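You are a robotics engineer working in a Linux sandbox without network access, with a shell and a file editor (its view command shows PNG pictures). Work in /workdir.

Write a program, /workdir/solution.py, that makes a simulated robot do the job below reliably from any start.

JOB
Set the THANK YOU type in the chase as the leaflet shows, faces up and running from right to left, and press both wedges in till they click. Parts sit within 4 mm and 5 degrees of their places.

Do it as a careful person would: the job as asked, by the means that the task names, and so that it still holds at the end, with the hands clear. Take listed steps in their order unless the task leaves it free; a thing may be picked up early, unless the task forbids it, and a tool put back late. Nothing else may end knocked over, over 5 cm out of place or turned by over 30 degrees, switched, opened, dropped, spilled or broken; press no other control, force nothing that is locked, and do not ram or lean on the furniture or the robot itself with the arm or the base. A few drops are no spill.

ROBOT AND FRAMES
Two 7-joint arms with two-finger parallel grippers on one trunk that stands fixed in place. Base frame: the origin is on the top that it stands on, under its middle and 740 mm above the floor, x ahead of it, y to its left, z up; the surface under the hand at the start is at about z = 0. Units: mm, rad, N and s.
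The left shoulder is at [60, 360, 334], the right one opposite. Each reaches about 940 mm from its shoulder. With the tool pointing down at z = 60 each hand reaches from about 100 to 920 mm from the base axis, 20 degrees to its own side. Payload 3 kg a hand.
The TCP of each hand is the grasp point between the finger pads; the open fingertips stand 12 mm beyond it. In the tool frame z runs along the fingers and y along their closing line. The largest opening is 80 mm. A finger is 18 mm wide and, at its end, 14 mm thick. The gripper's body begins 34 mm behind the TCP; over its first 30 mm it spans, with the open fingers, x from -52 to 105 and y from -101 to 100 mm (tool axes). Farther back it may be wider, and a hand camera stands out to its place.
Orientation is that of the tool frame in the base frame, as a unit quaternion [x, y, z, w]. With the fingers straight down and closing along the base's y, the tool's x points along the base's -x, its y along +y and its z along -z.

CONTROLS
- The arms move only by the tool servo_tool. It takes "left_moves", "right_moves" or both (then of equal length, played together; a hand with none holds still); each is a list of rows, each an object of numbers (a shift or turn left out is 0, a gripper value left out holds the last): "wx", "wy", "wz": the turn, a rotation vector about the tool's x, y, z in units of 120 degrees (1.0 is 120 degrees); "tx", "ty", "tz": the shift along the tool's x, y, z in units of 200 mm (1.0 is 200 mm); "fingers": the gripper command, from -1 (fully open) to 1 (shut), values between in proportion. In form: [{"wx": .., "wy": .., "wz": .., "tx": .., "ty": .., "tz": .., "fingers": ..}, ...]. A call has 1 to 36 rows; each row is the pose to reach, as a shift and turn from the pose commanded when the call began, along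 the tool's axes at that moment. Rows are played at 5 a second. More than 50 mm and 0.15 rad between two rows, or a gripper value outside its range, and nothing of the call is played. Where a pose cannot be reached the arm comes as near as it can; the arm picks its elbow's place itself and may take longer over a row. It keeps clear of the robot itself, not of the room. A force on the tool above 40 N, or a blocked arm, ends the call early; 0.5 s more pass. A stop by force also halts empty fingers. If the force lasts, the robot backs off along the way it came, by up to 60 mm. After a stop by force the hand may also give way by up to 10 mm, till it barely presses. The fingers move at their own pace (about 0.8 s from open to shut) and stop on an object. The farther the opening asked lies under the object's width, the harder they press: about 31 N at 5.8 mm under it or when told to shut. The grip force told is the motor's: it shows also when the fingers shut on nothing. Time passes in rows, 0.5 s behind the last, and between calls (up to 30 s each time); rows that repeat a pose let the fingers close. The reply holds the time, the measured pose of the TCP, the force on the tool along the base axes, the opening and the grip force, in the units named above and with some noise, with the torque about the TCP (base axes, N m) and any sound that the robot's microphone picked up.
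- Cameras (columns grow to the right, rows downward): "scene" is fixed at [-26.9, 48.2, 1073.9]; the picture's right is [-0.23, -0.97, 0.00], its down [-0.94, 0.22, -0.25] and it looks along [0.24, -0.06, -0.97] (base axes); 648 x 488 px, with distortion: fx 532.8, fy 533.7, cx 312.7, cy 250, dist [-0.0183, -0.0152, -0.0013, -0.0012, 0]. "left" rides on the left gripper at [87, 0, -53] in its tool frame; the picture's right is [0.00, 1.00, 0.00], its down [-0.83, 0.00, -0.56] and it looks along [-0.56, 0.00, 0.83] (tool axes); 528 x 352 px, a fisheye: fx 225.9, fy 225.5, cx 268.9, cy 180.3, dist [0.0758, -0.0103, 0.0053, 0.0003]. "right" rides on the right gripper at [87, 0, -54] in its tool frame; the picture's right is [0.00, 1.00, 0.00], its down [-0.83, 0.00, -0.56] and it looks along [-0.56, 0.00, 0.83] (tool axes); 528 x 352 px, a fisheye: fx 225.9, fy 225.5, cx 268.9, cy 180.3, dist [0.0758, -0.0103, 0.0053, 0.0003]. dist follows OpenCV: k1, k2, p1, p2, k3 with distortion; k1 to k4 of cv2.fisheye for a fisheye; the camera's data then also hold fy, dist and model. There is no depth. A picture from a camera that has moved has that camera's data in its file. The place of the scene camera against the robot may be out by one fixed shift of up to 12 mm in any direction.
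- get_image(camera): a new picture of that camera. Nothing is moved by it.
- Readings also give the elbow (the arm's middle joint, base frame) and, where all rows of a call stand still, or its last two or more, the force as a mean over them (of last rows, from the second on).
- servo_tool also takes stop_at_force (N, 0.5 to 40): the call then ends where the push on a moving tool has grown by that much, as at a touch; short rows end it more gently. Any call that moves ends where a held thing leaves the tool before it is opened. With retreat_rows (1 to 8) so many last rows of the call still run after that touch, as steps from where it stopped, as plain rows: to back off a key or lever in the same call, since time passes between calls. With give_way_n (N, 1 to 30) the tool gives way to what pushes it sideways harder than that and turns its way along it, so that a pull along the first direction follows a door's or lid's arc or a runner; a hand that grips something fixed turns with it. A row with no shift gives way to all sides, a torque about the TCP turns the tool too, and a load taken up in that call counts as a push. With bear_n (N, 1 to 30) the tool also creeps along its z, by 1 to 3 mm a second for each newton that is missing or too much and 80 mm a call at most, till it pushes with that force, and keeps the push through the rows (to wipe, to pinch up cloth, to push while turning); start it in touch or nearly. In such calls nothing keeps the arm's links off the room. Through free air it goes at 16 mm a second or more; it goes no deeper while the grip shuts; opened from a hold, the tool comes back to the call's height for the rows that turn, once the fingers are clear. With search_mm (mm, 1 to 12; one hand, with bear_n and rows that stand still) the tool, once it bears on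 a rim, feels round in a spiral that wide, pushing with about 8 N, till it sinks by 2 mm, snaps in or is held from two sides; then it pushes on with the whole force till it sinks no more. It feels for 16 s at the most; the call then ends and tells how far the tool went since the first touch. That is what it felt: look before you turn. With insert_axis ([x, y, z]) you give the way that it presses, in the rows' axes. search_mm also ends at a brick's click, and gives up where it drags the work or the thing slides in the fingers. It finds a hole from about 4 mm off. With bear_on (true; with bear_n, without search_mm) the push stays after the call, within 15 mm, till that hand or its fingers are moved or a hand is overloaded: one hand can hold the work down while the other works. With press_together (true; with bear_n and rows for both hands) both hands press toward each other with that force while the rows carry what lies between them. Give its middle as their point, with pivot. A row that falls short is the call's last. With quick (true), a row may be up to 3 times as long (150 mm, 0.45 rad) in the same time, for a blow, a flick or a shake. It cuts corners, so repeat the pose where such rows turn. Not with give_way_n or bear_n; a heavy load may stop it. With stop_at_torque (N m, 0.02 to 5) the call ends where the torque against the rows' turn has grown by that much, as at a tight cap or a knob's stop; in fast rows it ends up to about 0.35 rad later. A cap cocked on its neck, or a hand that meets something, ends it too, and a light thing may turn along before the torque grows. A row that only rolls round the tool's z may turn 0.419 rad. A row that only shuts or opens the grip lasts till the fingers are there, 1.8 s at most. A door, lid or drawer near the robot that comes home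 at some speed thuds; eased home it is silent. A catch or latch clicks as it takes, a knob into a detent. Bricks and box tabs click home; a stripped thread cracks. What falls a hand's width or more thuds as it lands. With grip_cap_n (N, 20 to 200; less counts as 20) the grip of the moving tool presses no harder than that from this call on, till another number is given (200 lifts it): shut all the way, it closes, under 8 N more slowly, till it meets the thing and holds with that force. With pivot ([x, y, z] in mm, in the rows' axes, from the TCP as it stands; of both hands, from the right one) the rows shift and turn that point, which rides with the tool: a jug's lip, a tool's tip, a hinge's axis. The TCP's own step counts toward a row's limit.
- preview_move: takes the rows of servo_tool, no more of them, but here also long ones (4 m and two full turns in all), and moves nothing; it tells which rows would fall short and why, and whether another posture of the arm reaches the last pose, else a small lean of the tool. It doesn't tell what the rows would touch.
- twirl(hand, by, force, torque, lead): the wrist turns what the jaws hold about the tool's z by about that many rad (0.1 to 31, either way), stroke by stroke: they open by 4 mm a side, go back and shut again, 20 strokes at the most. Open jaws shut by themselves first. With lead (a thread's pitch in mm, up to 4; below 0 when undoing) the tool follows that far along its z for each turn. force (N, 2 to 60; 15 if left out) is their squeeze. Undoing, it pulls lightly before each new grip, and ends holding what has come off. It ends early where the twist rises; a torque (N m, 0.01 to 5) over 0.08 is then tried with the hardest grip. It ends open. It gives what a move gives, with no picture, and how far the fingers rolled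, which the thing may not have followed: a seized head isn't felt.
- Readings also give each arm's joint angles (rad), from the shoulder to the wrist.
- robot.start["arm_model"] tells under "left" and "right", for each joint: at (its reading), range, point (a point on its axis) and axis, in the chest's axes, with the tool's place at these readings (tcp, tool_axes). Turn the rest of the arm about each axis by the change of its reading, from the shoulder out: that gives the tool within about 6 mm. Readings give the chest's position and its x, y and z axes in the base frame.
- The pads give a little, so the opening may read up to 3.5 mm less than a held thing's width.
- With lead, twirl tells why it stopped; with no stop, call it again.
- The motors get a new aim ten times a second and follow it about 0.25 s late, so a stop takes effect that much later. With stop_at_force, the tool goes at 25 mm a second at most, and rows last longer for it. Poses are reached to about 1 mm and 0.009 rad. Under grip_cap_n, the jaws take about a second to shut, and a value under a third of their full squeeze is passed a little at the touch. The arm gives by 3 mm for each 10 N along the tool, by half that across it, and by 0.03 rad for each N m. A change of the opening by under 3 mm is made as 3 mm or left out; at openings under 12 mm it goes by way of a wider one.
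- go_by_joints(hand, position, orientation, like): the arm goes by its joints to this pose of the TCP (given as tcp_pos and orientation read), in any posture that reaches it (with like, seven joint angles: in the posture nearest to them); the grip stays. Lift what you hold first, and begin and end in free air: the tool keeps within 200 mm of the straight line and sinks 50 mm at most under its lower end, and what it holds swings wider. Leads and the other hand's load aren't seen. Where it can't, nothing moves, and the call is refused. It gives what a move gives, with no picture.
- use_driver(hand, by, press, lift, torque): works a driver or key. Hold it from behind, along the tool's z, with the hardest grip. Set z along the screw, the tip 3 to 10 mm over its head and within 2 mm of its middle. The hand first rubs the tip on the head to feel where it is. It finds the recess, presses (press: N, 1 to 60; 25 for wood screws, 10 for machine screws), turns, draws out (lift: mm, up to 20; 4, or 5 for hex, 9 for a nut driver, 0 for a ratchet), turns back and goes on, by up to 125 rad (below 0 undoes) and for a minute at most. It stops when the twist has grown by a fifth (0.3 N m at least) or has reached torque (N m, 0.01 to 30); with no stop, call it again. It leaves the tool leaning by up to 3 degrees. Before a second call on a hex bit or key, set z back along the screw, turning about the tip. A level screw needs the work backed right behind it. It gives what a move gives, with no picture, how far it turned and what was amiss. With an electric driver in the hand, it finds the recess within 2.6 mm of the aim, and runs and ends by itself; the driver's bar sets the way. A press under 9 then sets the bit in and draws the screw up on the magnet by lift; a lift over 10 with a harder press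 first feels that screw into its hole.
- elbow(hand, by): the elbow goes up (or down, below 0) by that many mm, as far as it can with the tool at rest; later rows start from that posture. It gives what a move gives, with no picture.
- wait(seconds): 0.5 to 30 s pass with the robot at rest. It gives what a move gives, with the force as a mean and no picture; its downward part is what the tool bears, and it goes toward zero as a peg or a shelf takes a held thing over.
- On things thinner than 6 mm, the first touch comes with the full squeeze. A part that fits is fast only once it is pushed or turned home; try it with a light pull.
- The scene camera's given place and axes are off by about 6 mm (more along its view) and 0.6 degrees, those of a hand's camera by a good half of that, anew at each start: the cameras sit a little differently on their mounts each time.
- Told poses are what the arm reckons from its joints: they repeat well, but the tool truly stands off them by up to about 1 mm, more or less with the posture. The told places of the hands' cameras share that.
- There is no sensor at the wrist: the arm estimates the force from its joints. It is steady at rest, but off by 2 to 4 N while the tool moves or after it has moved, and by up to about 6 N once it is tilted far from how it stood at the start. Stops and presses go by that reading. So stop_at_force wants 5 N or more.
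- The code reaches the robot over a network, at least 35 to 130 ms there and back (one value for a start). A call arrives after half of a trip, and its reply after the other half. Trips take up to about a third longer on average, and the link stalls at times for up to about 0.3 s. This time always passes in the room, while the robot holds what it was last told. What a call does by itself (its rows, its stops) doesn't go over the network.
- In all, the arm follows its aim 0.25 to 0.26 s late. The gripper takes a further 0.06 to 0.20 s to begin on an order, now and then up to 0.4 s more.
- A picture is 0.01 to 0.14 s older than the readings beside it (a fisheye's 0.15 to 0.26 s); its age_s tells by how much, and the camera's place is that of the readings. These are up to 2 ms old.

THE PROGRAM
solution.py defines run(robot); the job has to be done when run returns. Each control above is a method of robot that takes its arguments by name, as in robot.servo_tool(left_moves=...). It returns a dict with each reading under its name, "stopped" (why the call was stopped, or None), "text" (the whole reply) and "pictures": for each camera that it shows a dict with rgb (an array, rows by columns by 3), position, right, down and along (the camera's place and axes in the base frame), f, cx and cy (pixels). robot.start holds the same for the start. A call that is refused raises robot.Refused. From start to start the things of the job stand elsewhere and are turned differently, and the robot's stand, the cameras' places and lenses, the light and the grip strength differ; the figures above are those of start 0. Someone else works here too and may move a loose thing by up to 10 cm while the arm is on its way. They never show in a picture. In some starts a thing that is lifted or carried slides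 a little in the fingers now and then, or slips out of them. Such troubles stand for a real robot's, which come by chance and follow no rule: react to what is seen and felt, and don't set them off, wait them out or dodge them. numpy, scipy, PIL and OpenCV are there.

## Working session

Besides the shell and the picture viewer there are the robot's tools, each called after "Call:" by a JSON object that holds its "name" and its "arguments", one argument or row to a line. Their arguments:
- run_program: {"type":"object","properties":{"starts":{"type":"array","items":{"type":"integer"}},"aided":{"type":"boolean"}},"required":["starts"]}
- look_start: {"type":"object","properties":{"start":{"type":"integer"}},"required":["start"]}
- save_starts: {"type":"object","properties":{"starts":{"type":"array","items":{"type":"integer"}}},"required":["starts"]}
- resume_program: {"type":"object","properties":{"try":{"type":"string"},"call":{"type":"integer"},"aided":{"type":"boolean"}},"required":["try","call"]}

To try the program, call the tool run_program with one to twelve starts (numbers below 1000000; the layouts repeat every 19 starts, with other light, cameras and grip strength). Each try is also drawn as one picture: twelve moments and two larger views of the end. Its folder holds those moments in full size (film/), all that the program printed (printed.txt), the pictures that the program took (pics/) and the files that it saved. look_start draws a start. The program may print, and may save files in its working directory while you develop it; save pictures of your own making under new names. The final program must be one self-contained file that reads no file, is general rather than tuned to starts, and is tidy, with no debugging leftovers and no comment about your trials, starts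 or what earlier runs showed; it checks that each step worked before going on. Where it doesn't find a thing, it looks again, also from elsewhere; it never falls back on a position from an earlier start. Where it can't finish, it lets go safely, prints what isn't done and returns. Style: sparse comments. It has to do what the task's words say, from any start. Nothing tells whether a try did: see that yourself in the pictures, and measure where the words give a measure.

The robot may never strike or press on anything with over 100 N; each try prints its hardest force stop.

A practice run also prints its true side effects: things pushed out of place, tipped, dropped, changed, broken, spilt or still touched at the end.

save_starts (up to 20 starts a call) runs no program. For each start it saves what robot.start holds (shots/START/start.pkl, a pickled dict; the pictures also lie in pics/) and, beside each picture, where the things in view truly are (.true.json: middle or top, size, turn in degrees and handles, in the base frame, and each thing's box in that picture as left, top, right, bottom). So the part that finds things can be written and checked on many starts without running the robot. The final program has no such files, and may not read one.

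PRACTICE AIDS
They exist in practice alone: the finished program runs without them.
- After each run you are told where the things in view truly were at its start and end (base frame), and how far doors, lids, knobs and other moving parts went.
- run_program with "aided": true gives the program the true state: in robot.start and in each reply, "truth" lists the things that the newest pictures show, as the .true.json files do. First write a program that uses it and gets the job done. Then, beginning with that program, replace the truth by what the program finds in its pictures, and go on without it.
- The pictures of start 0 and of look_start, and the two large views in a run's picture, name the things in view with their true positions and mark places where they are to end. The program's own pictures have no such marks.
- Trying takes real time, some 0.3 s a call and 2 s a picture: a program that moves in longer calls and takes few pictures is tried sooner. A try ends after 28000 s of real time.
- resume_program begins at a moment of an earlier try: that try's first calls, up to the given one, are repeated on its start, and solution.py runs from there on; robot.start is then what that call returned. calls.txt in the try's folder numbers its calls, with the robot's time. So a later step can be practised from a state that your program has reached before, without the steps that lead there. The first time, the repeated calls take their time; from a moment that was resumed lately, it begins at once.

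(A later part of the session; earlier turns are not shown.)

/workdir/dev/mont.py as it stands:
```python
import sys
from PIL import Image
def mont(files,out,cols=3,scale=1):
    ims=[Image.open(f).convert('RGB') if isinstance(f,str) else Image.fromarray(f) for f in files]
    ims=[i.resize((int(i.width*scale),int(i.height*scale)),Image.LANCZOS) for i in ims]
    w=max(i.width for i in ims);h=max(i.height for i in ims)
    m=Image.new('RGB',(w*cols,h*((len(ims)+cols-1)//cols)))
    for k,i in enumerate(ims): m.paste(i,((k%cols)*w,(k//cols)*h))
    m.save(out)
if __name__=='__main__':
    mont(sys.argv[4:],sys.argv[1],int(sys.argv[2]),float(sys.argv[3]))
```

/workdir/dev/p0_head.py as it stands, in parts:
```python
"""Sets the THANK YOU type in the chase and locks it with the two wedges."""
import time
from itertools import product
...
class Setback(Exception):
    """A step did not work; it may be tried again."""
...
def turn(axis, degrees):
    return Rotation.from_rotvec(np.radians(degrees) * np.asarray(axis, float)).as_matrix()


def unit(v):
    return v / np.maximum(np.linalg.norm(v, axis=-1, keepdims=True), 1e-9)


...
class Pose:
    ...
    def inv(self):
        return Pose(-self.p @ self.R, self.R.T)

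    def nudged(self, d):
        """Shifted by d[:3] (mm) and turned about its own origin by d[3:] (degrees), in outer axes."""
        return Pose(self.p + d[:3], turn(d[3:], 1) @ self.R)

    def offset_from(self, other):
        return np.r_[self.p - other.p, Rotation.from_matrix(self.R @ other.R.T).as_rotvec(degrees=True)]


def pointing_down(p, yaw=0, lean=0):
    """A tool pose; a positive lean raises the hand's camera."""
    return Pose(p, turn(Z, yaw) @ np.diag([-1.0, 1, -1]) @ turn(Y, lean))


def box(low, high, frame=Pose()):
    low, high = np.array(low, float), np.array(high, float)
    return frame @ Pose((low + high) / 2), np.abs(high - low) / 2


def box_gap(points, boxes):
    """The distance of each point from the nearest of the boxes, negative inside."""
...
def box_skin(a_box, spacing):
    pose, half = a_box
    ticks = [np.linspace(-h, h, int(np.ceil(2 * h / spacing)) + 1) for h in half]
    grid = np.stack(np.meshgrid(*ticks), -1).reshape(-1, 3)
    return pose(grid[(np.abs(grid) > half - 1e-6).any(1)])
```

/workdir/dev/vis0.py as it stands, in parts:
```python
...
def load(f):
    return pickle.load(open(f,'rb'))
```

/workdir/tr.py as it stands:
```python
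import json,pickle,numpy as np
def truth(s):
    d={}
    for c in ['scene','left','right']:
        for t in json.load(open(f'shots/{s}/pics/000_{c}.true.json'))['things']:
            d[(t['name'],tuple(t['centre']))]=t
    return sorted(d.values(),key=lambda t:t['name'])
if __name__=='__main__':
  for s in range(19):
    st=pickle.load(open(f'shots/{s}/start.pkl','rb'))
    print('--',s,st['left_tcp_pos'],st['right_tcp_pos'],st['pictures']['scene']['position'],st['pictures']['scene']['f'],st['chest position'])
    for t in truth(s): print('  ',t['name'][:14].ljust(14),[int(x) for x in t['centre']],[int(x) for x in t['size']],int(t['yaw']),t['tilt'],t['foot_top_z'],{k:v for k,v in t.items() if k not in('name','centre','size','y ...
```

View /workdir/pics/a.png

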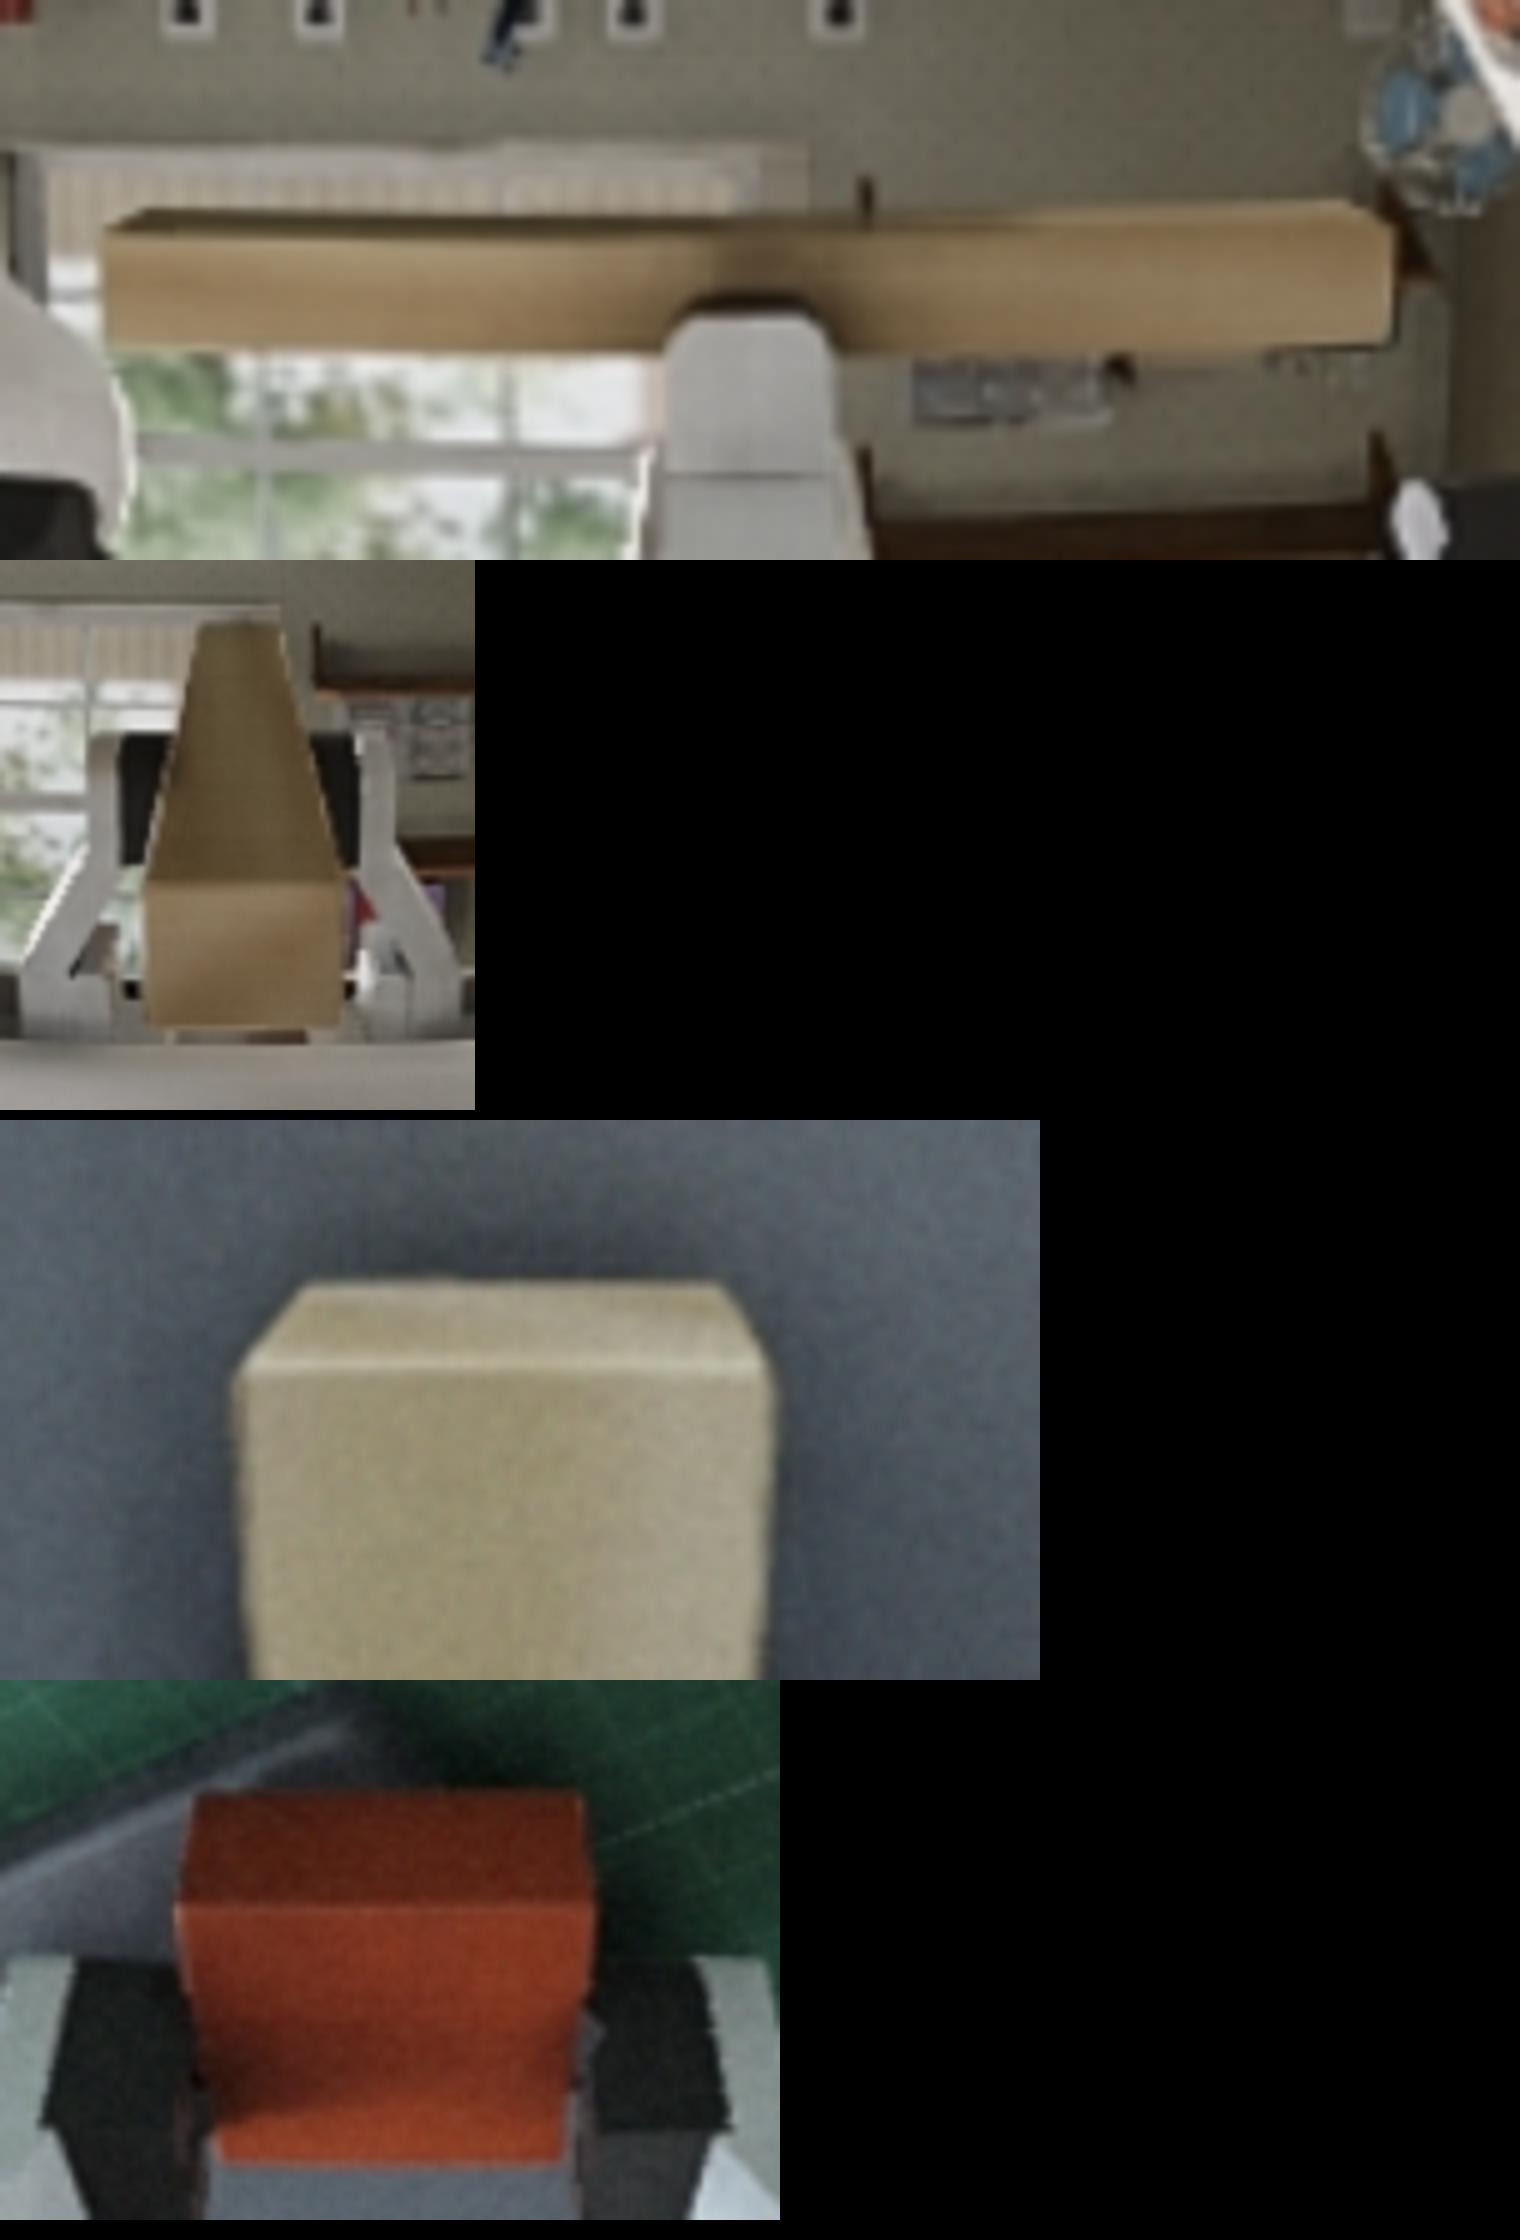

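```bash
cd /workdir; python3 -c "
import sys; sys.path.insert(0,'dev')
from vis0 import *
from mont import mont
log=load('runs/004_start0/log.pkl')
for i,l in enumerate(log):
    print(i,l[0],l[1] if isinstance(l[1],str) else type(l[1]), end=' | ')
"; ls runs/004_start0/pics/*.png; python3 tr.py | head -52
```

```text
0 leaf190_-250 right | 1 leaf190_-145 right | 2 leaf190_-40 right | 3 leaf190_65 right | 4 leaf75_-250 right | 5 leaf75_-145 right | 6 leaf75_-40 right | 7 leaf75_65 right | 8 chase right | 9 chase right | 10 chase right | 11 chase right | 12 chase right | 13 wedge right | 14 wedge right | 15 blocks left | 16 blocks left | 17 blocks left | runs/004_start0/pics/000_left.png
runs/004_start0/pics/000_right.png
runs/004_start0/pics/000_scene.png
runs/004_start0/pics/003_right.png
runs/004_start0/pics/005_right.png
runs/004_start0/pics/008_right.png
runs/004_start0/pics/010_right.png
runs/004_start0/pics/012_right.png
runs/004_start0/pics/015_right.png
runs/004_start0/pics/017_right.png
runs/004_start0/pics/019_right.png
runs/004_start0/pics/022_right.png
runs/004_start0/pics/024_right.png
runs/004_start0/pics/026_right.png
runs/004_start0/pics/029_right.png
runs/004_start0/pics/031_right.png
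runs/004_start0/pics/034_right.png
runs/004_start0/pics/037_right.png
runs/004_start0/pics/039_left.png
runs/004_start0/pics/041_left.png
runs/004_start0/pics/043_left.png
-- 0 [533.1, 308.3, 330.6] [565.2, -167.5, 260.6] [ -26.9   48.2 1073.9] 532.8 [0.1, 0.1, 333.9]
   flower ornamen [174, 134, 12] [35, 40, 23] 60 0 [0.0, 23.0] 
   heart ornament [368, 172, 20] [38, 40, 23] -92 0 [8.0, 31.0] 
   letter a block [468, 343, 18] [31, 40, 23] -20 17 [0.0, 36.0] 
   letter h block [290, 108, 20] [34, 40, 23] -92 0 [8.0, 31.0] 
   letter k block [295, 306, 20] [32, 40, 23] -92 0 [8.0, 31.0] 
   letter n block [443, 170, 20] [30, 40, 23] -92 0 [8.0, 31.0] 
   letter o block [473, 96, 20] [26, 40, 23] 30 0 [8.0, 31.0] 
   letter t block [369, 238, 20] [28, 40, 23] -92 0 [8.0, 31.0] 
   letter u block [191, 258, 12] [27, 40, 23] -37 0 [0.0, 23.0] 
   letter y block [478, 260, 20] [29, 40, 23] -17 0 [8.0, 31.0] 
   locking wedge  [296, -363, 16] [30, 16, 34] 15 90 [8.0, 24.0] 
   locking wedge  [308, -399, 16] [30, 16, 34] -163 90 [8.0, 24.0] 
   spacer bar     [359, -284, 16] [155, 18, 15] 18 0 [8.0, 23.0] 
   spacer bar     [253, -394, 16] [155, 18, 15] -94 0 [8.0, 23.0] 
   type chase     [340, -70, 10] [185, 162, 19] -90 0 [0.0, 19.0] 
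   type leaflet   [611, -92, 133] [420, 193, 265] -89 0 [0.0, 265.0] 
-- 1 [461.7, 351.6, 303.8] [538.7, -55.4, 241.3] [-162.4    8.  1368.1] 659.0 [-0.0, 0.1, 334.0]
   flower ornamen [165, 146, 12] [35, 40, 23] 96 0 [0.0, 23.0] 
   heart ornament [358, 178, 20] [38, 40, 23] -91 0 [8.0, 31.0] 
   letter a block [425, 357, 16] [31, 40, 23] 80 17 [0.0, 33.0] 
   letter h block [462, 84, 20] [34, 40, 23] -11 0 [8.0, 31.0] 
   letter k block [265, 398, 12] [32, 40, 23] -47 0 [0.0, 23.0] 
   letter n block [434, 177, 20] [30, 40, 23] -91 0 [8.0, 31.0] 
   letter o block [300, 79, 20] [26, 40, 23] 91 0 [8.0, 31.0] 
   letter t block [479, 331, 20] [28, 40, 23] -76 0 [8.0, 31.0] 
   letter u block [196, 262, 12] [27, 40, 23] 38 0 [0.0, 23.0] 
   letter y block [473, 243, 20] [29, 40, 23] 28 0 [8.0, 31.0] 
   locking wedge  [322, -243, 16] [30, 16, 34] -171 90 [8.0, 24.0] 
   locking wedge  [256, -339, 16] [30, 16, 34] -136 90 [8.0, 24.0] 
   spacer bar     [410, -320, 16] [155, 18, 15] -90 0 [8.0, 23.0] 
   spacer bar     [371, -294, 16] [155, 18, 15] -90 0 [8.0, 23.0] 
   type chase     [340, -70, 10] [185, 162, 19] -90 0 [0.0, 19.0] 
   type leaflet   [601, -85, 133] [420, 193, 265] -92 0 [0.0, 265.0] 
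-- 2 [529.9, 411.7, 263.5] [527.0, -33.1, 247.8] [-89.4   3.3 876.8] 317.3 [-0.2, 0.1, 333.9]
   flower ornamen [274, 178, 20] [35, 40, 23] -90 0 [8.0, 31.0] 
   heart ornament [485, 292, 16] [38, 40, 23] 171 14 [0.0, 33.0] 
   letter a block [418, 361, 16] [31, 40, 23] 58 13 [0.0, 33.0] 
   letter h block [274, 112, 20] [34, 40, 23] -90 0 [8.0, 31.0] 
   letter k block [190, 172, 12] [32, 40, 23] 79 0 [0.0, 23.0] 
   letter n block [434, 187, 20] [30, 40, 23] 76 0 [8.0, 31.0] 
   letter o block [417, 102, 20] [26, 40, 23] -107 0 [8.0, 31.0] 
   letter t block [350, 244, 20] [28, 40, 23] -90 0 [8.0, 31.0] 
   letter u block [184, 267, 12] [27, 40, 23] -5 0 [0.0, 23.0] 
   letter y block [428, 275, 20] [29, 40, 23] -17 0 [8.0, 31.0] 
   locking wedge  [299, -230, 16] [30, 16, 34] 154 90 [8.0, 24.0] 
   locking wedge  [239, -295, 12] [30, 16, 34] 77 74 [-2.0, 25.0] 
   spacer bar     [422, -315, 16] [155, 18, 15] -100 0 [8.0, 23.0] 
   spacer bar     [345, -383, 16] [155, 18, 15] -111 0 [8.0, 23.0] 
   type chase     [340, -70, 10] [185, 162, 19] -90 0 [0.0, 19.0] 
   type leaflet   [613, -150, 133] [420, 193, 265] -90 0 [0.0, 265.0] 
-- 3 [602.8, 294.0, 242.4] [532.4, -182.7, 345.7] [ -13.2  -30.3 1091. ] 565.6 [-0.1, -0.2, 334.2]Traceback (most recent call last):
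  File "/workdir/tr.py", line 12, in <module>
    for t in truth(s): print('  ',t['name'][:14].ljust(14),[int(x) for x in t['centre']],[int(x) for x in t['size']],int(t['yaw']),t['tilt'],t['foot_top_z'],{k:v for k,v in t.items() if k not in('name','centre','size','yaw','tilt','foot_top_z','box')} or '')
                       ~~~~~^^^^^^^^^^^^^^^^^^^^^^^^^^^^^^^^^^^^^^^^^^^^^^^^^^^^^^^^^^^^^^^^^^^^^^^^^^^^^^^^^^^^^^^^^^^^^^^^^^^^^^^^^^^^^^^^^^^^^^^^^^^^^^^^^^^^^^^^^^^^^^^^^^^^^^^^^^^^^^^^^^^^^^^^^^^^^^^^^^^^^^^^^^^^^^^^^^^^^^^^^^^^^^^^^^^^^^^^^^^^^^^^^^^^^^
BrokenPipeError: [Errno 32] Broken pipe
```

```bash
cd /workdir; python3 dev/mont.py pics/a.png 2 1.6 runs/004_start0/pics/{039,041,043}_left.png runs/004_start0/pics/024_right.png
```

```text
(no output)
```

View /workdir/pics/a.png

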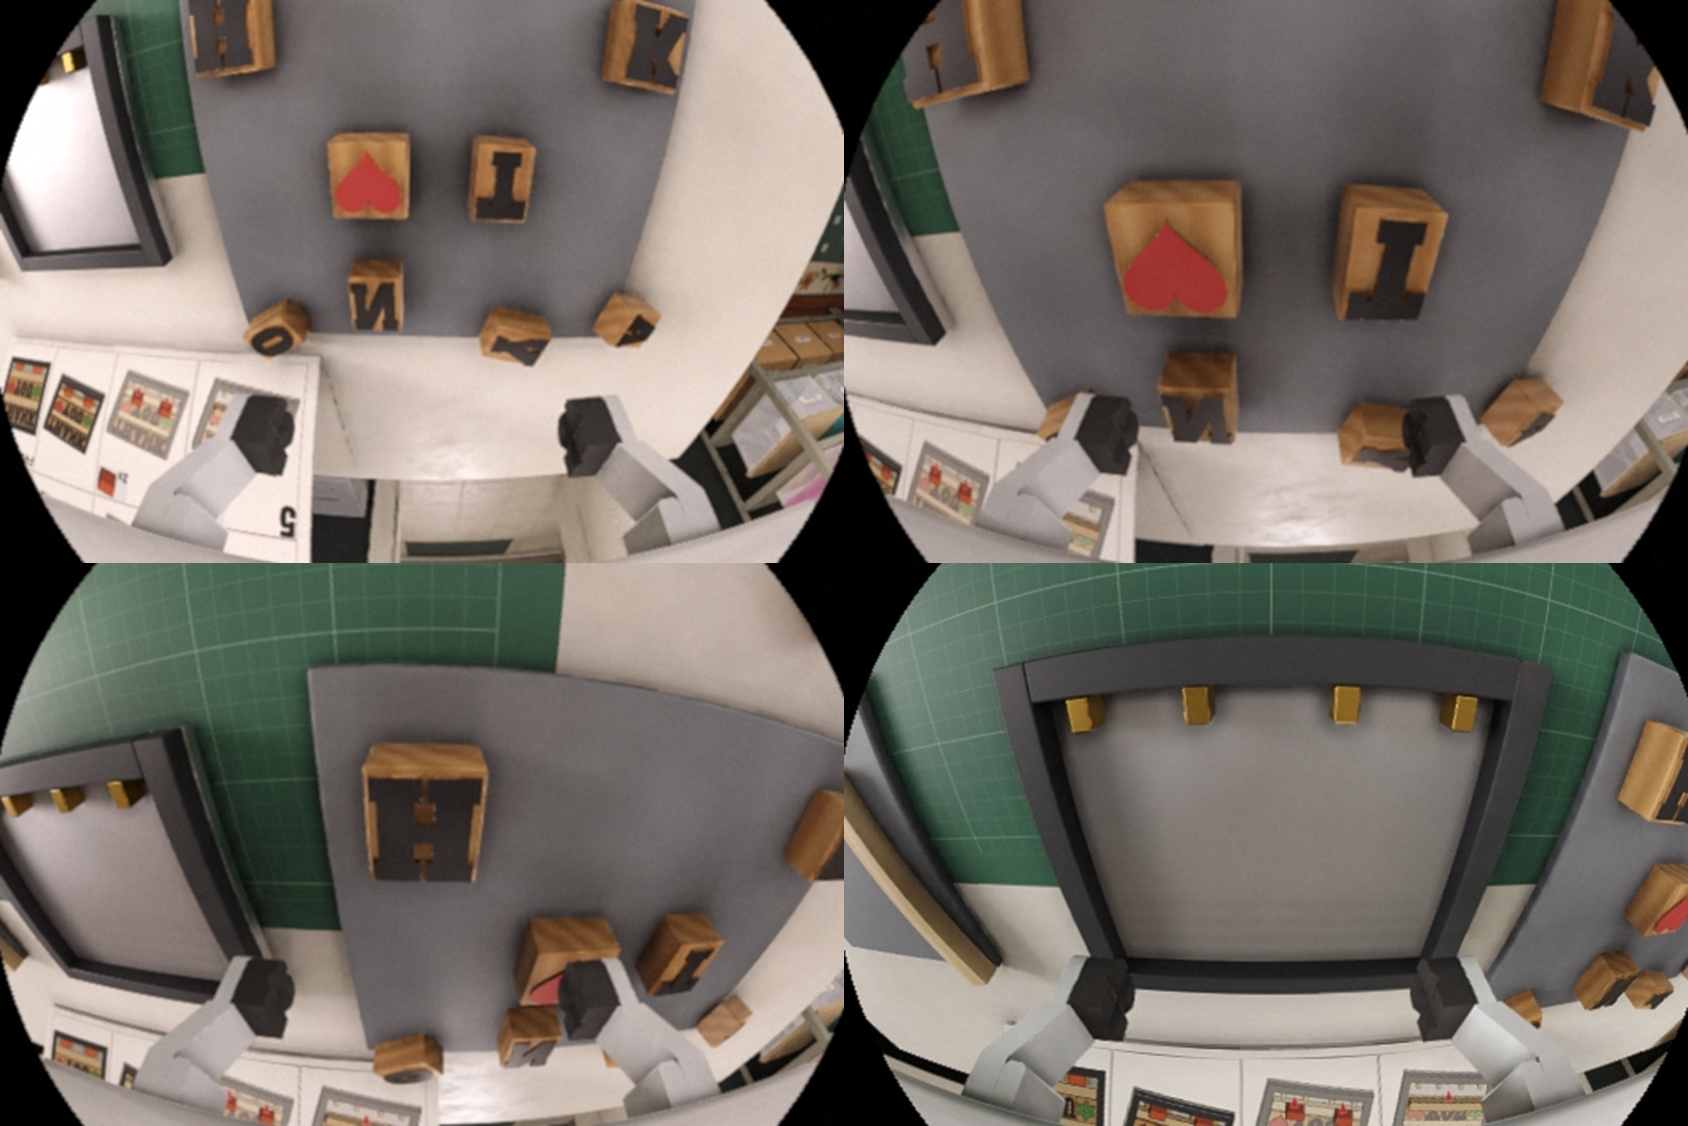

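```bash
cd /workdir; df -h . | tail -1; cat runs/008_start4/pics/073_right.json; echo; cat dev/t4.py; python3 -c "
import pickle,numpy as np
np.set_printoptions(precision=2,suppress=True,linewidth=160)
st=pickle.load(open('shots/0/start.pkl','rb'))
for k,v in st['arm_model']['right'].items(): print(k,np.array(v))
"; python3 dev/mont.py pics/a.png 5 0.5 shots/{0,1,2,3,4,5,6,7,8,9,10,11,12,13,14,15,16,17,18}/pics/000_scene.png
```

```text
/dev/vda        252G  1.6G   80G   2% /
{"position": [408.3, -417.3, 140.1], "right": [-0.9824, 0.1867, -0.0008], "down": [0.1539, 0.8115, 0.5638], "along": [0.1059, 0.5537, -0.826], "f": 225.9, "cx": 268.9, "cy": 180.3, "fy": 225.5, "dist": [0.0758, -0.0103, 0.0053, 0.0003], "model": "fisheye", "age_s": 0.202}
import sys,pickle; sys.path.insert(0,'.')
from solution import *
class Rb: start=pickle.load(open('shots/0/start.pkl','rb'))
a=Arm(Rb,'left'); a.obstacles=lambda:POST
print(a.forward(np.array([0.183, 0.147, 0.222, 2.784, -0.152, 0.216, 0.548]))[0], len(HAND_SKIN))
t=time.time()
for p,y in (([340,-70,30],-90),([184,378,25],0),([184,378,25],180),([182,465,25],200),([221,277,25],90)):
  q,c=a.postures([pointing_down(p,y)+60*Z,pointing_down(p,y)]); print(q[:2],c[:2],time.time()-t)
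print(pointing_down([380, -60, 240], 90, -56).R)
at [ 0.27  0.06  0.09  2.19 -0.01  0.89  0.37]
range [[-2.86  2.86]
 [-1.73  1.73]
 [-2.86  2.86]
 [ 0.1   3.04]
 [-2.86  2.86]
 [-0.58  3.12]
 [-3.65  2.08]]
point [[  60.  -360.     0. ]
 [  60.  -360.     0. ]
 [  78.8 -354.8  315.4]
 [ 155.7 -325.3  310.4]
 [ 482.9 -199.2  133.5]
 [ 482.9 -199.2  133.5]
 [ 565.  -167.4   26.6]]
axis [[ 0.    0.    1.  ]
 [-0.27  0.96  0.  ]
 [ 0.06  0.02  1.  ]
 [-0.36  0.93  0.01]
 [ 0.73  0.28 -0.63]
 [-0.36  0.93 -0.  ]
 [ 0.   -0.   -1.  ]]
slides [False False False False False False False]
tcp [ 565.1 -167.4  -73.4]
tool_axes [[-1. -0. -0.]
 [-0.  1. -0.]
 [ 0. -0. -1.]]
```

View /workdir/pics/a.png

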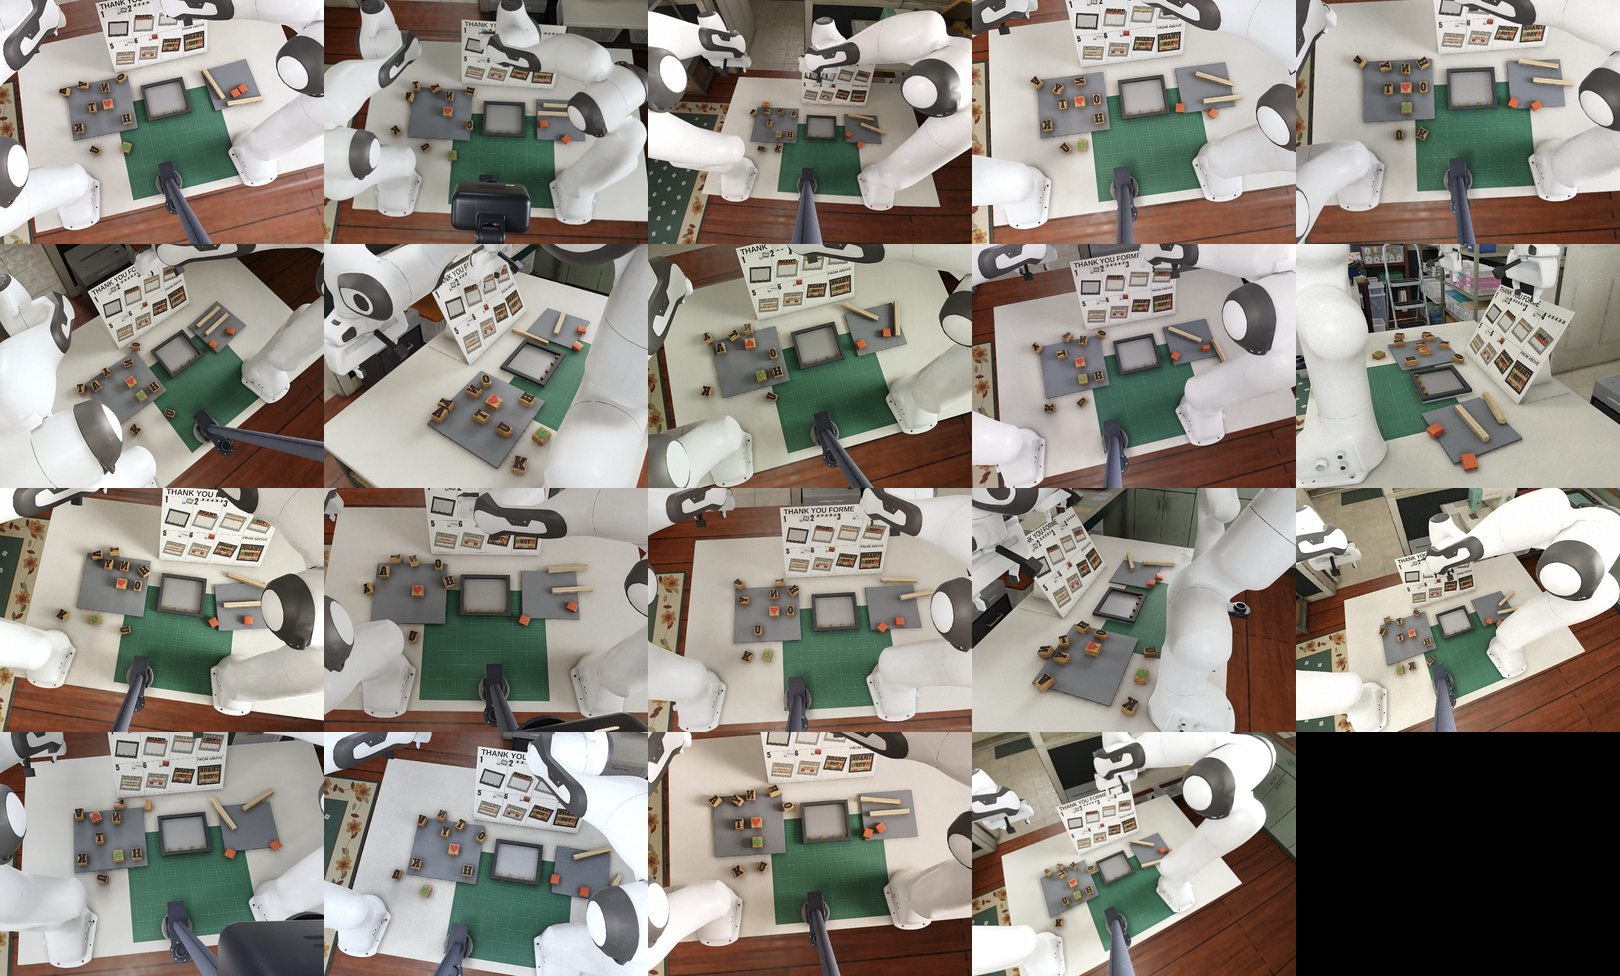

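```bash
cd /workdir; cat > dev/p1_arm.py <<'EOF'


# ---------------------------------------------------------------- arms

TIP = 12.0
HAND = [box((-21, -102, -110), (21, 102, -34)), box((-52, -16, -82), (-21, 16, -43)),
        box((-13, -16, -27), (13, 16, 1), Pose((87, 0, -53), turn(Y, -34))), box((21, -6, -98), (80, 6, -68)),
        box((-44, -44, -200), (44, 44, -107))]
HAND_SKIN = np.vstack([box_skin(b, 14) for b in HAND])
HAND_HULL = np.vstack([box_skin(b, 36) for b in HAND] + [TIP * Z])
POST = [box((-70, -50, 0), (65, 50, 135)), box((-50, -28, 0), (15, 28, 1200))]


def finger_boxes(opening):
    h = opening / 2
    return [box((-x, s * (h + y0), z0), (x, s * (h + y1), z1)) for s in (-1, 1)
            for x, y0, y1, z0, z1 in ((9, 0, 14, -6, TIP), (10, 3, 21, -16, -6), (11, 6, 27, -34, -16))]


def finger_skin(opening):
    return np.vstack([box_skin(b, 5) for b in finger_boxes(opening)])


class Arm:
    def __init__(self, robot, side):
        self.robot, self.side = robot, side
        start = robot.start
        model = start['arm_model'][side]
        chest = Pose(start['chest position'], np.array(start['chest axes']).T)
        self.rest, self.range = np.array(model['at']), np.array(model['range'])
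        self.points, self.axes = chest(model['point']), unit(np.array(model['axis']) @ chest.R.T)
        tool_axes = Rotation.from_matrix(np.array(model['tool_axes']).T).as_matrix()
        self.rest_tool = chest @ Pose(model['tcp'], tool_axes)
        self.cross = np.array([np.cross(np.eye(3), a) for a in self.axes])
        self.shoulder = self.points[0]
        self.outward = np.sign(self.shoulder[1])
        self.rest_pose = pointing_down([290, 560 * self.outward, 300])
        self.camera = Camera()
        self.obstacles = list
        self.other = None
        self.rng = np.random.default_rng(0)
        self.read(start)
        self.aim = self.pose

    def read(self, reply):
        self.reply = reply
        self.pose = Pose(reply[self.side + '_tcp_pos'],
                         Rotation.from_quat(reply[self.side + '_orientation']).as_matrix())
        self.q = np.array(reply[self.side + '_joint angles'])
        self.opening = reply[self.side + '_gripper_width']
        self.force = np.array(reply[self.side + '_wrist_force'])

    def forward(self, q):
        """For each row of joint angles: the tool's place and axes, and each joint's point and axis."""
        q = np.atleast_2d(q) - self.rest
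        sin, cos = np.sin(q)[..., None, None], np.cos(q)[..., None, None]
        R, t = np.tile(np.eye(3), (len(q), 1, 1)), np.zeros((len(q), 3))
        points, axes = [], []
        for j, K in enumerate(self.cross):
            points.append(R @ self.points[j] + t)
            axes.append(R @ self.axes[j])
            R = R @ (np.eye(3) + sin[:, j] * K + (1 - cos[:, j]) * (K @ K))
            t = points[-1] - R @ self.points[j]
        return R @ self.rest_tool.p + t, R @ self.rest_tool.R, np.stack(points, 1), np.stack(axes, 1)

    def tool(self, q):
        p, R, _, _ = self.forward(q)
        return Pose(p[0], R[0])

    def inverse(self, pose, q, rounds=25):
        for _ in range(rounds):
            p, R, points, axes = self.forward(q)
            error = np.hstack([(pose.p - p) / 300, Rotation.from_matrix(pose.R @ R.transpose(0, 2, 1)).as_rotvec()])
            J = np.concatenate([np.cross(axes, p[:, None] - points) / 300, axes], 2)
            step = (J @ np.linalg.solve(J.transpose(0, 2, 1) @ J + 5e-4 * np.eye(6), error[..., None]))[..., 0]
            step /= np.maximum(1, np.abs(step).max(1) / 0.5)[:, None]
            q = np.clip(q + step, self.range[:, 0] + 0.04, self.range[:, 1] - 0.04)
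        return q, np.linalg.norm(error, axis=1) < 2e-3

    def links(self, q):
        """Balls that cover the arm from the shoulder to the wrist: their middles and radii."""
        p, R, P, A = self.forward(q)
        forearm = A[:, 4] * np.sign(np.sum(A[:, 4] * (P[:, 4] - P[:, 3]), 1))[:, None]
        balls = [(P[:, 1] + s * A[:, 1], 58) for s in (-70, 70)]
        balls += [(P[:, 1] + s * (P[:, 2] - P[:, 1]), 58) for s in (0.3, 0.55, 0.8)]
        balls += [(P[:, 3] + s * A[:, 3], 60) for s in (-55, 55)]
        balls += [(P[:, 4] - s * forearm, 58) for s in (300, 230, 160, 90)]
        balls += [(P[:, 4] + s * A[:, 5], 52) for s in (-70, 0, 70)]
        balls += [(p - 215 * R[:, :, 2], 55)]
        return np.stack([b[0] for b in balls], 1), np.array([b[1] for b in balls])

    def column_gap(self, points):
        height = points[..., 2]
        return (np.linalg.norm(points[..., :2] - self.shoulder[:2], axis=-1) - np.interp(height, [120, 160], [76, 58])
                + np.maximum(height - self.shoulder[2], 0))

    def room(self, q, other_q):
        """The least gap of arm and hand to the surroundings, to the other arm and to the arm's own upper part."""
        p, R, _, _ = self.forward(q)
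        balls, radii = self.links(q)
        hand = HAND_HULL @ R.transpose(0, 2, 1) + p[:, None]
        points, sizes = np.concatenate([balls[:, 2:], hand], 1), np.r_[radii[2:], np.zeros(len(HAND_HULL))]
        far, far_radii = self.other.links(other_q)
        far, far_radii = np.vstack([far[0], self.other.tool(other_q)(-50 * Z)]), np.r_[far_radii, 115]
        fore = slice(9, None)
        return np.min([
            (box_gap(points, self.obstacles()) - sizes).min(1), (self.other.column_gap(points) - sizes).min(1),
            (np.linalg.norm(points[:, :, None] - far, axis=-1) - sizes[:, None] - far_radii).min((1, 2)),
            (np.linalg.norm(points[:, fore, None] - balls[:, None, :5], axis=-1) - sizes[fore, None]).min((1, 2)) - 58,
            (self.column_gap(points[:, fore]) - sizes[fore]).min(1)], 0)

    def postures(self, poses):
        """Joint angles for the first pose from which the others follow smoothly, best first, and their costs."""
        low, high = self.range.T
        bearing = np.arctan2(*(poses[0].p - self.shoulder)[1::-1])
        usual = np.array([[bearing - q3, 0.2, q3, 2.4, q5, 0.4, q7] for q3, q5, q7 in
                          product((-0.8, 0, 0.8), (-2.4, -1.2, 0, 1.2, 2.4), (-2.8, -0.8, 1.2))])
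        seeds = np.vstack([self.q, usual, self.q + self.rng.normal(0, 0.4, (8, 7)),
                           self.rng.uniform(low, high, (16, 7))])
        q, ok = self.inverse(poses[0], np.clip(seeds, low, high))
        track = [q[ok]]
        for pose in poses[1:]:
            if not len(track[0]):
                break
            q, ok = self.inverse(pose, track[-1], 8)
            ok &= np.abs(q - track[-1]).max(1) < 0.9
            track = [t[ok] for t in track + [q]]
        q = track[0]
        if not len(q):
            return q, np.zeros(0)
        margin = np.min([np.minimum(t - low, high - t).min(1) for t in track], 0)
        room = np.min([self.room(t, self.other.rest_q) for t in (track[0], track[-1])], 0)
        cost = (30 * np.maximum(0.35 - margin, 0) ** 2 + 0.05 * np.maximum(20 - room, 0) + 0.4 * np.abs(q[:, 2])
                + 0.6 * np.abs(q[:, 4]) + np.maximum(0.3 - np.abs(q[:, 5]), 0))
        order = [i for i in np.argsort(cost + 0.15 * np.abs(q - self.q).sum(1)) if room[i] > 2]
        return q[order], cost[order]

    @cached_property
    def rest_q(self):
        bearing = np.arctan2(*(self.rest_pose.p - self.shoulder)[1::-1])
        return self.inverse(self.rest_pose, np.array([[bearing, -0.5, 0, 2.6, 0, 1, bearing]]))[0][0]

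    def way_is_free(self, q0, q1):
        path = np.linspace(q0, q1, int(np.abs(q1 - q0).max() / 0.08) + 3)
        p, R, _, _ = self.forward(path)
        low = (HAND_HULL @ R.transpose(0, 2, 1) + p[:, None])[..., 2].min(1)
        room = self.room(path, self.other.q)
        return (room.min() > min(15, room[0] - 3, room[-1] - 3) and low.min() > min(85, low[0] - 4, low[-1] - 4)
                and R[:, 2, 2].max() < max(0, R[0, 2, 2], R[-1, 2, 2]) + 0.01)

    def raised(self, q, height):
        up, ok = self.inverse(self.tool(q) + height * Z, q[None], 12)
        return up[0] if ok[0] else q

    def routes(self, goal):
        yield [goal]
        for height in (50, 130):
            yield [self.raised((self.q + goal) / 2, height), goal]
            yield [self.raised(self.q, height), self.raised(goal, height), goal]
        for _ in range(40):
            via = (self.q + goal) / 2 + self.rng.normal(0, [0.3, 0.3, 0.3, 0.4, 0.5, 0.4, 0.3])
            via = np.clip(via, self.range[:, 0] + 0.15, self.range[:, 1] - 0.15)
            yield [via, goal]
            yield [self.raised(self.q, 70), via, self.raised(goal, 70), goal]

    def swing(self, q, pose):
        self.read(self.robot.go_by_joints(hand=self.side, position=pose.p.tolist(), like=q.tolist(),
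                                          orientation=Rotation.from_matrix(pose.R).as_quat().tolist()))
        self.aim = self.pose if self.reply['stopped'] else pose
        if self.reply['stopped']:
            raise Setback(self.reply['stopped'])

    def travel(self, pose, goals):
        for goal in goals:
            refusals = 0
            for route in self.routes(goal):
                if not all(self.way_is_free(a, b) for a, b in zip([self.q, *route], route)):
                    continue
                try:
                    for q in route:
                        self.swing(q, pose if q is route[-1] else self.tool(q))
                    return
                except self.robot.Refused as refusal:
                    print('refused', self.side, self.q.round(2), q.round(2), self.pose.p, self.tool(q).p.round(), str(refusal)[-60:])  # DEBUG
                    refusals += 1
                    if refusals == 4:
                        break
        raise Setback('no free way for the %s arm' % self.side)

    def park(self):
        if np.abs(self.q - self.rest_q).max() > 0.3:
            self.travel(self.rest_pose, [self.rest_q] * 2)

    def go(self, pose, then=()):
        """Travels through free air to a pose, in a posture that also suits the poses that follow."""
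        self.other.park()
        self.travel(pose, self.postures([pose, *then])[0][:5])

    def rows(self, poses, step=40, hold=0):
        rows, last = [], self.aim
        for pose in poses:
            d = pose.offset_from(last)
            count = int(max(np.linalg.norm(d[:3]) / step, np.linalg.norm(d[3:]) / 7) + 1)
            for i in range(1, count + 1):
                rel = self.aim.inv() @ last.nudged(d * i / count)
                values = np.r_[rel.p / 200, Rotation.from_matrix(rel.R).as_rotvec(degrees=True) / 120]
                rows.append(dict(zip(('tx', 'ty', 'tz', 'wx', 'wy', 'wz'), values.tolist())))
            last = pose
        return rows + rows[-1:] * hold

    def move(self, *poses, step=40, hold=0, opening=None, **options):
        """Straight moves through the poses; returns whether they ran to their end."""
        rows = self.rows(poses, step, hold)
        if opening is not None:
            rows = [dict(row, fingers=float(np.clip(1 - opening / 40, -1, 1))) for row in rows]
        self.read(self.robot.servo_tool(**{self.side + '_moves': rows}, **options))
        stopped = self.reply['stopped']
        self.aim = self.pose if stopped else poses[-1]
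        return not stopped

    def grip(self, opening):
        self.move(self.aim, opening=opening)
EOF
sed -i 's/^import time$/import time\nfrom functools import cached_property/' dev/p0_head.py
cat > dev/x2.py <<'EOF'

import pickle
class Camera: pass
np.set_printoptions(precision=2, suppress=True, linewidth=200)
def find(robot, name, k=0):
    return [t for t in robot.start['truth'] if t['name'].startswith(name)][k]
def run(robot):
    L, R = Arm(robot, 'left'), Arm(robot, 'right')
    L.other, R.other = R, L
    obs = POST + [box((-2000, -2000, -100), (2000, 2000, 8))]
    L.obstacles = R.obstacles = lambda: obs
    log = []; truth = {}
    def note(rep):
        for t in rep.get('truth', []):
            if not any(n == t['name'] and np.linalg.norm(np.subtract(c, t['centre'])) < 4 for n, c in truth): truth[(t['name'], tuple(t['centre']))] = t
    note(robot.start)
    def snap(a, tag):
        time.sleep(0.4)
        rep = robot.get_image(camera=a.side); note(rep)
        pic = dict(rep['pictures'][a.side]); pic['rgb'] = cv2.imencode('.png', pic['rgb'])[1]
        log.append(dict(tag=tag, side=a.side, pic=pic, truth=rep.get('truth'), tool=(a.pose.p, a.pose.R), q=a.q, opening=a.opening))
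    try:
        for a in (L, R): a.move(Pose([400, a.pose.p[1], 330], a.pose.R))
        for y in (60, -200):
            R.go(pointing_down([380, y, 290], 0, 10)); snap(R, 'first')
        lf = [t for t in truth.values() if 'leaflet' in t['name']][0]
        ch = [t for t in truth.values() if 'chase' in t['name']][0]
        fr = Pose(np.array(lf['centre']) * [1, 1, 0], turn(Z, lf['yaw'] + 90))
        obs.append(box((0, -210, 0), (60, 210, 297), fr @ Pose((-96, 0, 0), turn(Y, 27))))
        c = np.array(ch['centre']) * [1, 1, 0]
        for a in (R, L):
            for yaw, h, lean in ((0, 90, 10), (80, 130, 20), (160, 90, 10), (80, 60, 5)):
                try: a.go(pointing_down(c + [0, 0, h], -a.outward * yaw, lean)); snap(a, 'chase')
                except Setback as e: print('chase', yaw, e)
            for i, y in enumerate((0, 150, 300, 450)):
                for x in (330, 440)[::1 - 2 * (i % 2)]:
                    try: a.go(pointing_down([x, y * a.outward, 190], 0, 18)); snap(a, 'survey')
                    except Setback as e: print('survey', x, y, e)
        for t in sorted(truth.values(), key=lambda t: -t['centre'][1]):
            if 'type' in t['name']: continue
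            yaws = [t['yaw'] + k * 90 for k in range(4)]
            opts = []
            for a in (L, R):
                for yaw in yaws:
                    for back, lean in ((0, 0), (40, -15)):
                        P = pointing_down(np.array(t['centre']) + [0, 0, 72], yaw, lean); P = P @ Pose([back * 0.0, 0, 0])
                        q, cost = a.postures([P])
                        if len(q): opts.append((cost.min() + abs(lean) / 10 + 1.0 * (a.outward * t['centre'][1] < 0), a, yaw, P)); break
            opts.sort(key=lambda o: o[0])
            if not opts: print('unreachable', t); continue
            a = opts[0][1]
            use = [o for o in opts if o[1] is a]
            if 'wedge' not in t['name']: use = use[:1] + [o for o in use if (o[2] - use[0][2]) % 180][:1]
            print(t['name'][:10], t['centre'], a.side, [round(float(o[0]), 1) for o in use])
            for _, a, yaw, P in use[:3]:
                try: a.go(P); snap(a, t['name'] + str(t['centre']))
                except Setback as e: print(e)
        L.park(); R.park()
    finally:
        pickle.dump(log, open('log.pkl', 'wb'))
        print('time', L.reply['time'], R.reply['time'])
EOF
cat dev/p0_head.py dev/p1_arm.py dev/x2.py > solution.py
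cat > dev/t4.py <<'EOF'
import sys,pickle; sys.path.insert(0,'.')
from solution import *
class Rb: start=pickle.load(open('shots/0/start.pkl','rb'))
a=Arm(Rb,'left'); b=Arm(Rb,'right'); a.other,b.other=b,a; a.obstacles=b.obstacles=lambda:POST
print(len(HAND_SKIN),len(HAND_HULL),a.rest_q,b.rest_q,a.tool(a.rest_q).p)
t=time.time()
for p in ([340,-70,30],[184,378,25],[182,465,25],[221,277,25],[275,-224,25],[170,-100,25]):
 for arm in (a,b):
  o=[]
  for lean in (0,25,-25):
   for y in range(0,360,45):
    q,c=arm.postures([pointing_down(p,y,lean)+50*Z,pointing_down(p,y,lean)]); o.append('%.1f'%c.min() if len(c) else ' - ')
   o.append('|')
  print(p,arm.side[0],' '.join(o))
print(time.time()-t)
EOF
python3 dev/t4.py
```

```text
742 163 [ 0.16 -1.07 -0.8   2.78 -0.71  1.34 -0.1 ] [-0.72 -0.77  0.    2.84 -0.    1.07 -0.72] [290. 560. 300.]
[340, -70, 30] l 0.0 0.1 0.6 0.0 0.0 0.0 0.0 0.0 | 0.3 0.4 0.9 1.4 0.7 0.4 0.2 0.1 | 1.1 3.0 0.7 0.1 0.3 0.4 0.6 0.6 |
[340, -70, 30] r 0.0 0.0 0.0 0.1 0.1 0.1 1.0 0.0 | 0.2 0.0 0.2 0.5 1.0 1.8 1.0 0.5 | 1.3 1.8 1.0 0.5 0.2 0.0 0.7 0.7 |
[184, 378, 25] l  -   -   -   -   -   -   -   -  |  -   -   -   -   -   -   -   -  |  -   -   -   -  4.6 4.1  -   -  |
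[184, 378, 25] r  -   -   -   -   -   -   -   -  |  -   -   -   -   -   -   -   -  |  -   -   -   -  0.2  -   -   -  |
[182, 465, 25] l  -   -   -   -   -   -   -   -  |  -   -  4.3  -   -   -   -   -  |  -   -   -   -   -   -  4.1  -  |
[182, 465, 25] r  -   -   -   -   -   -   -   -  |  -   -   -   -   -   -   -   -  |  -   -   -   -   -   -   -   -  |
[221, 277, 25] l  -   -   -   -   -   -   -   -  |  -  3.8  -   -   -   -  3.9  -  |  -   -  3.8  -   -  3.7  -   -  |
[221, 277, 25] r 0.7 0.9 0.5 0.1 0.0 0.9 0.7  -  | 0.2 0.6  -   -   -   -  0.6 0.3 |  -   -  0.4 0.3 0.2 0.6  -   -  |
[275, -224, 25] l 0.0 1.2 0.3 0.6 0.1 0.0 0.1 0.1 | 0.2 0.3 0.8 1.3 0.6 0.8 0.6 0.1 | 2.1 4.0 0.7 0.1 0.2 0.3 0.4 0.8 |
[275, -224, 25] r 2.2 2.4 2.1 2.2 2.3 2.1 2.2 2.2 | 1.6 1.2 2.4 2.4 4.1  -  3.0 3.3 | 4.1 5.5  -  3.3 1.6 1.2 2.3 2.2 |
[170, -100, 25] l 0.5 2.4 0.2 0.6 0.3 0.2 0.2 0.3 | 0.3 0.8 2.5 1.6 1.5 1.0 0.1 0.2 |  -   -   -  0.2 0.4 0.6 2.3  -  |
[170, -100, 25] r 3.0 3.0 3.3 2.6 2.5 2.6 2.5 3.0 | 1.7 0.5 1.4 2.1 3.7 3.3 2.8 1.8 |  -  3.4 2.8 1.7 1.7 0.5 1.4  -  |
7.109008550643921
```

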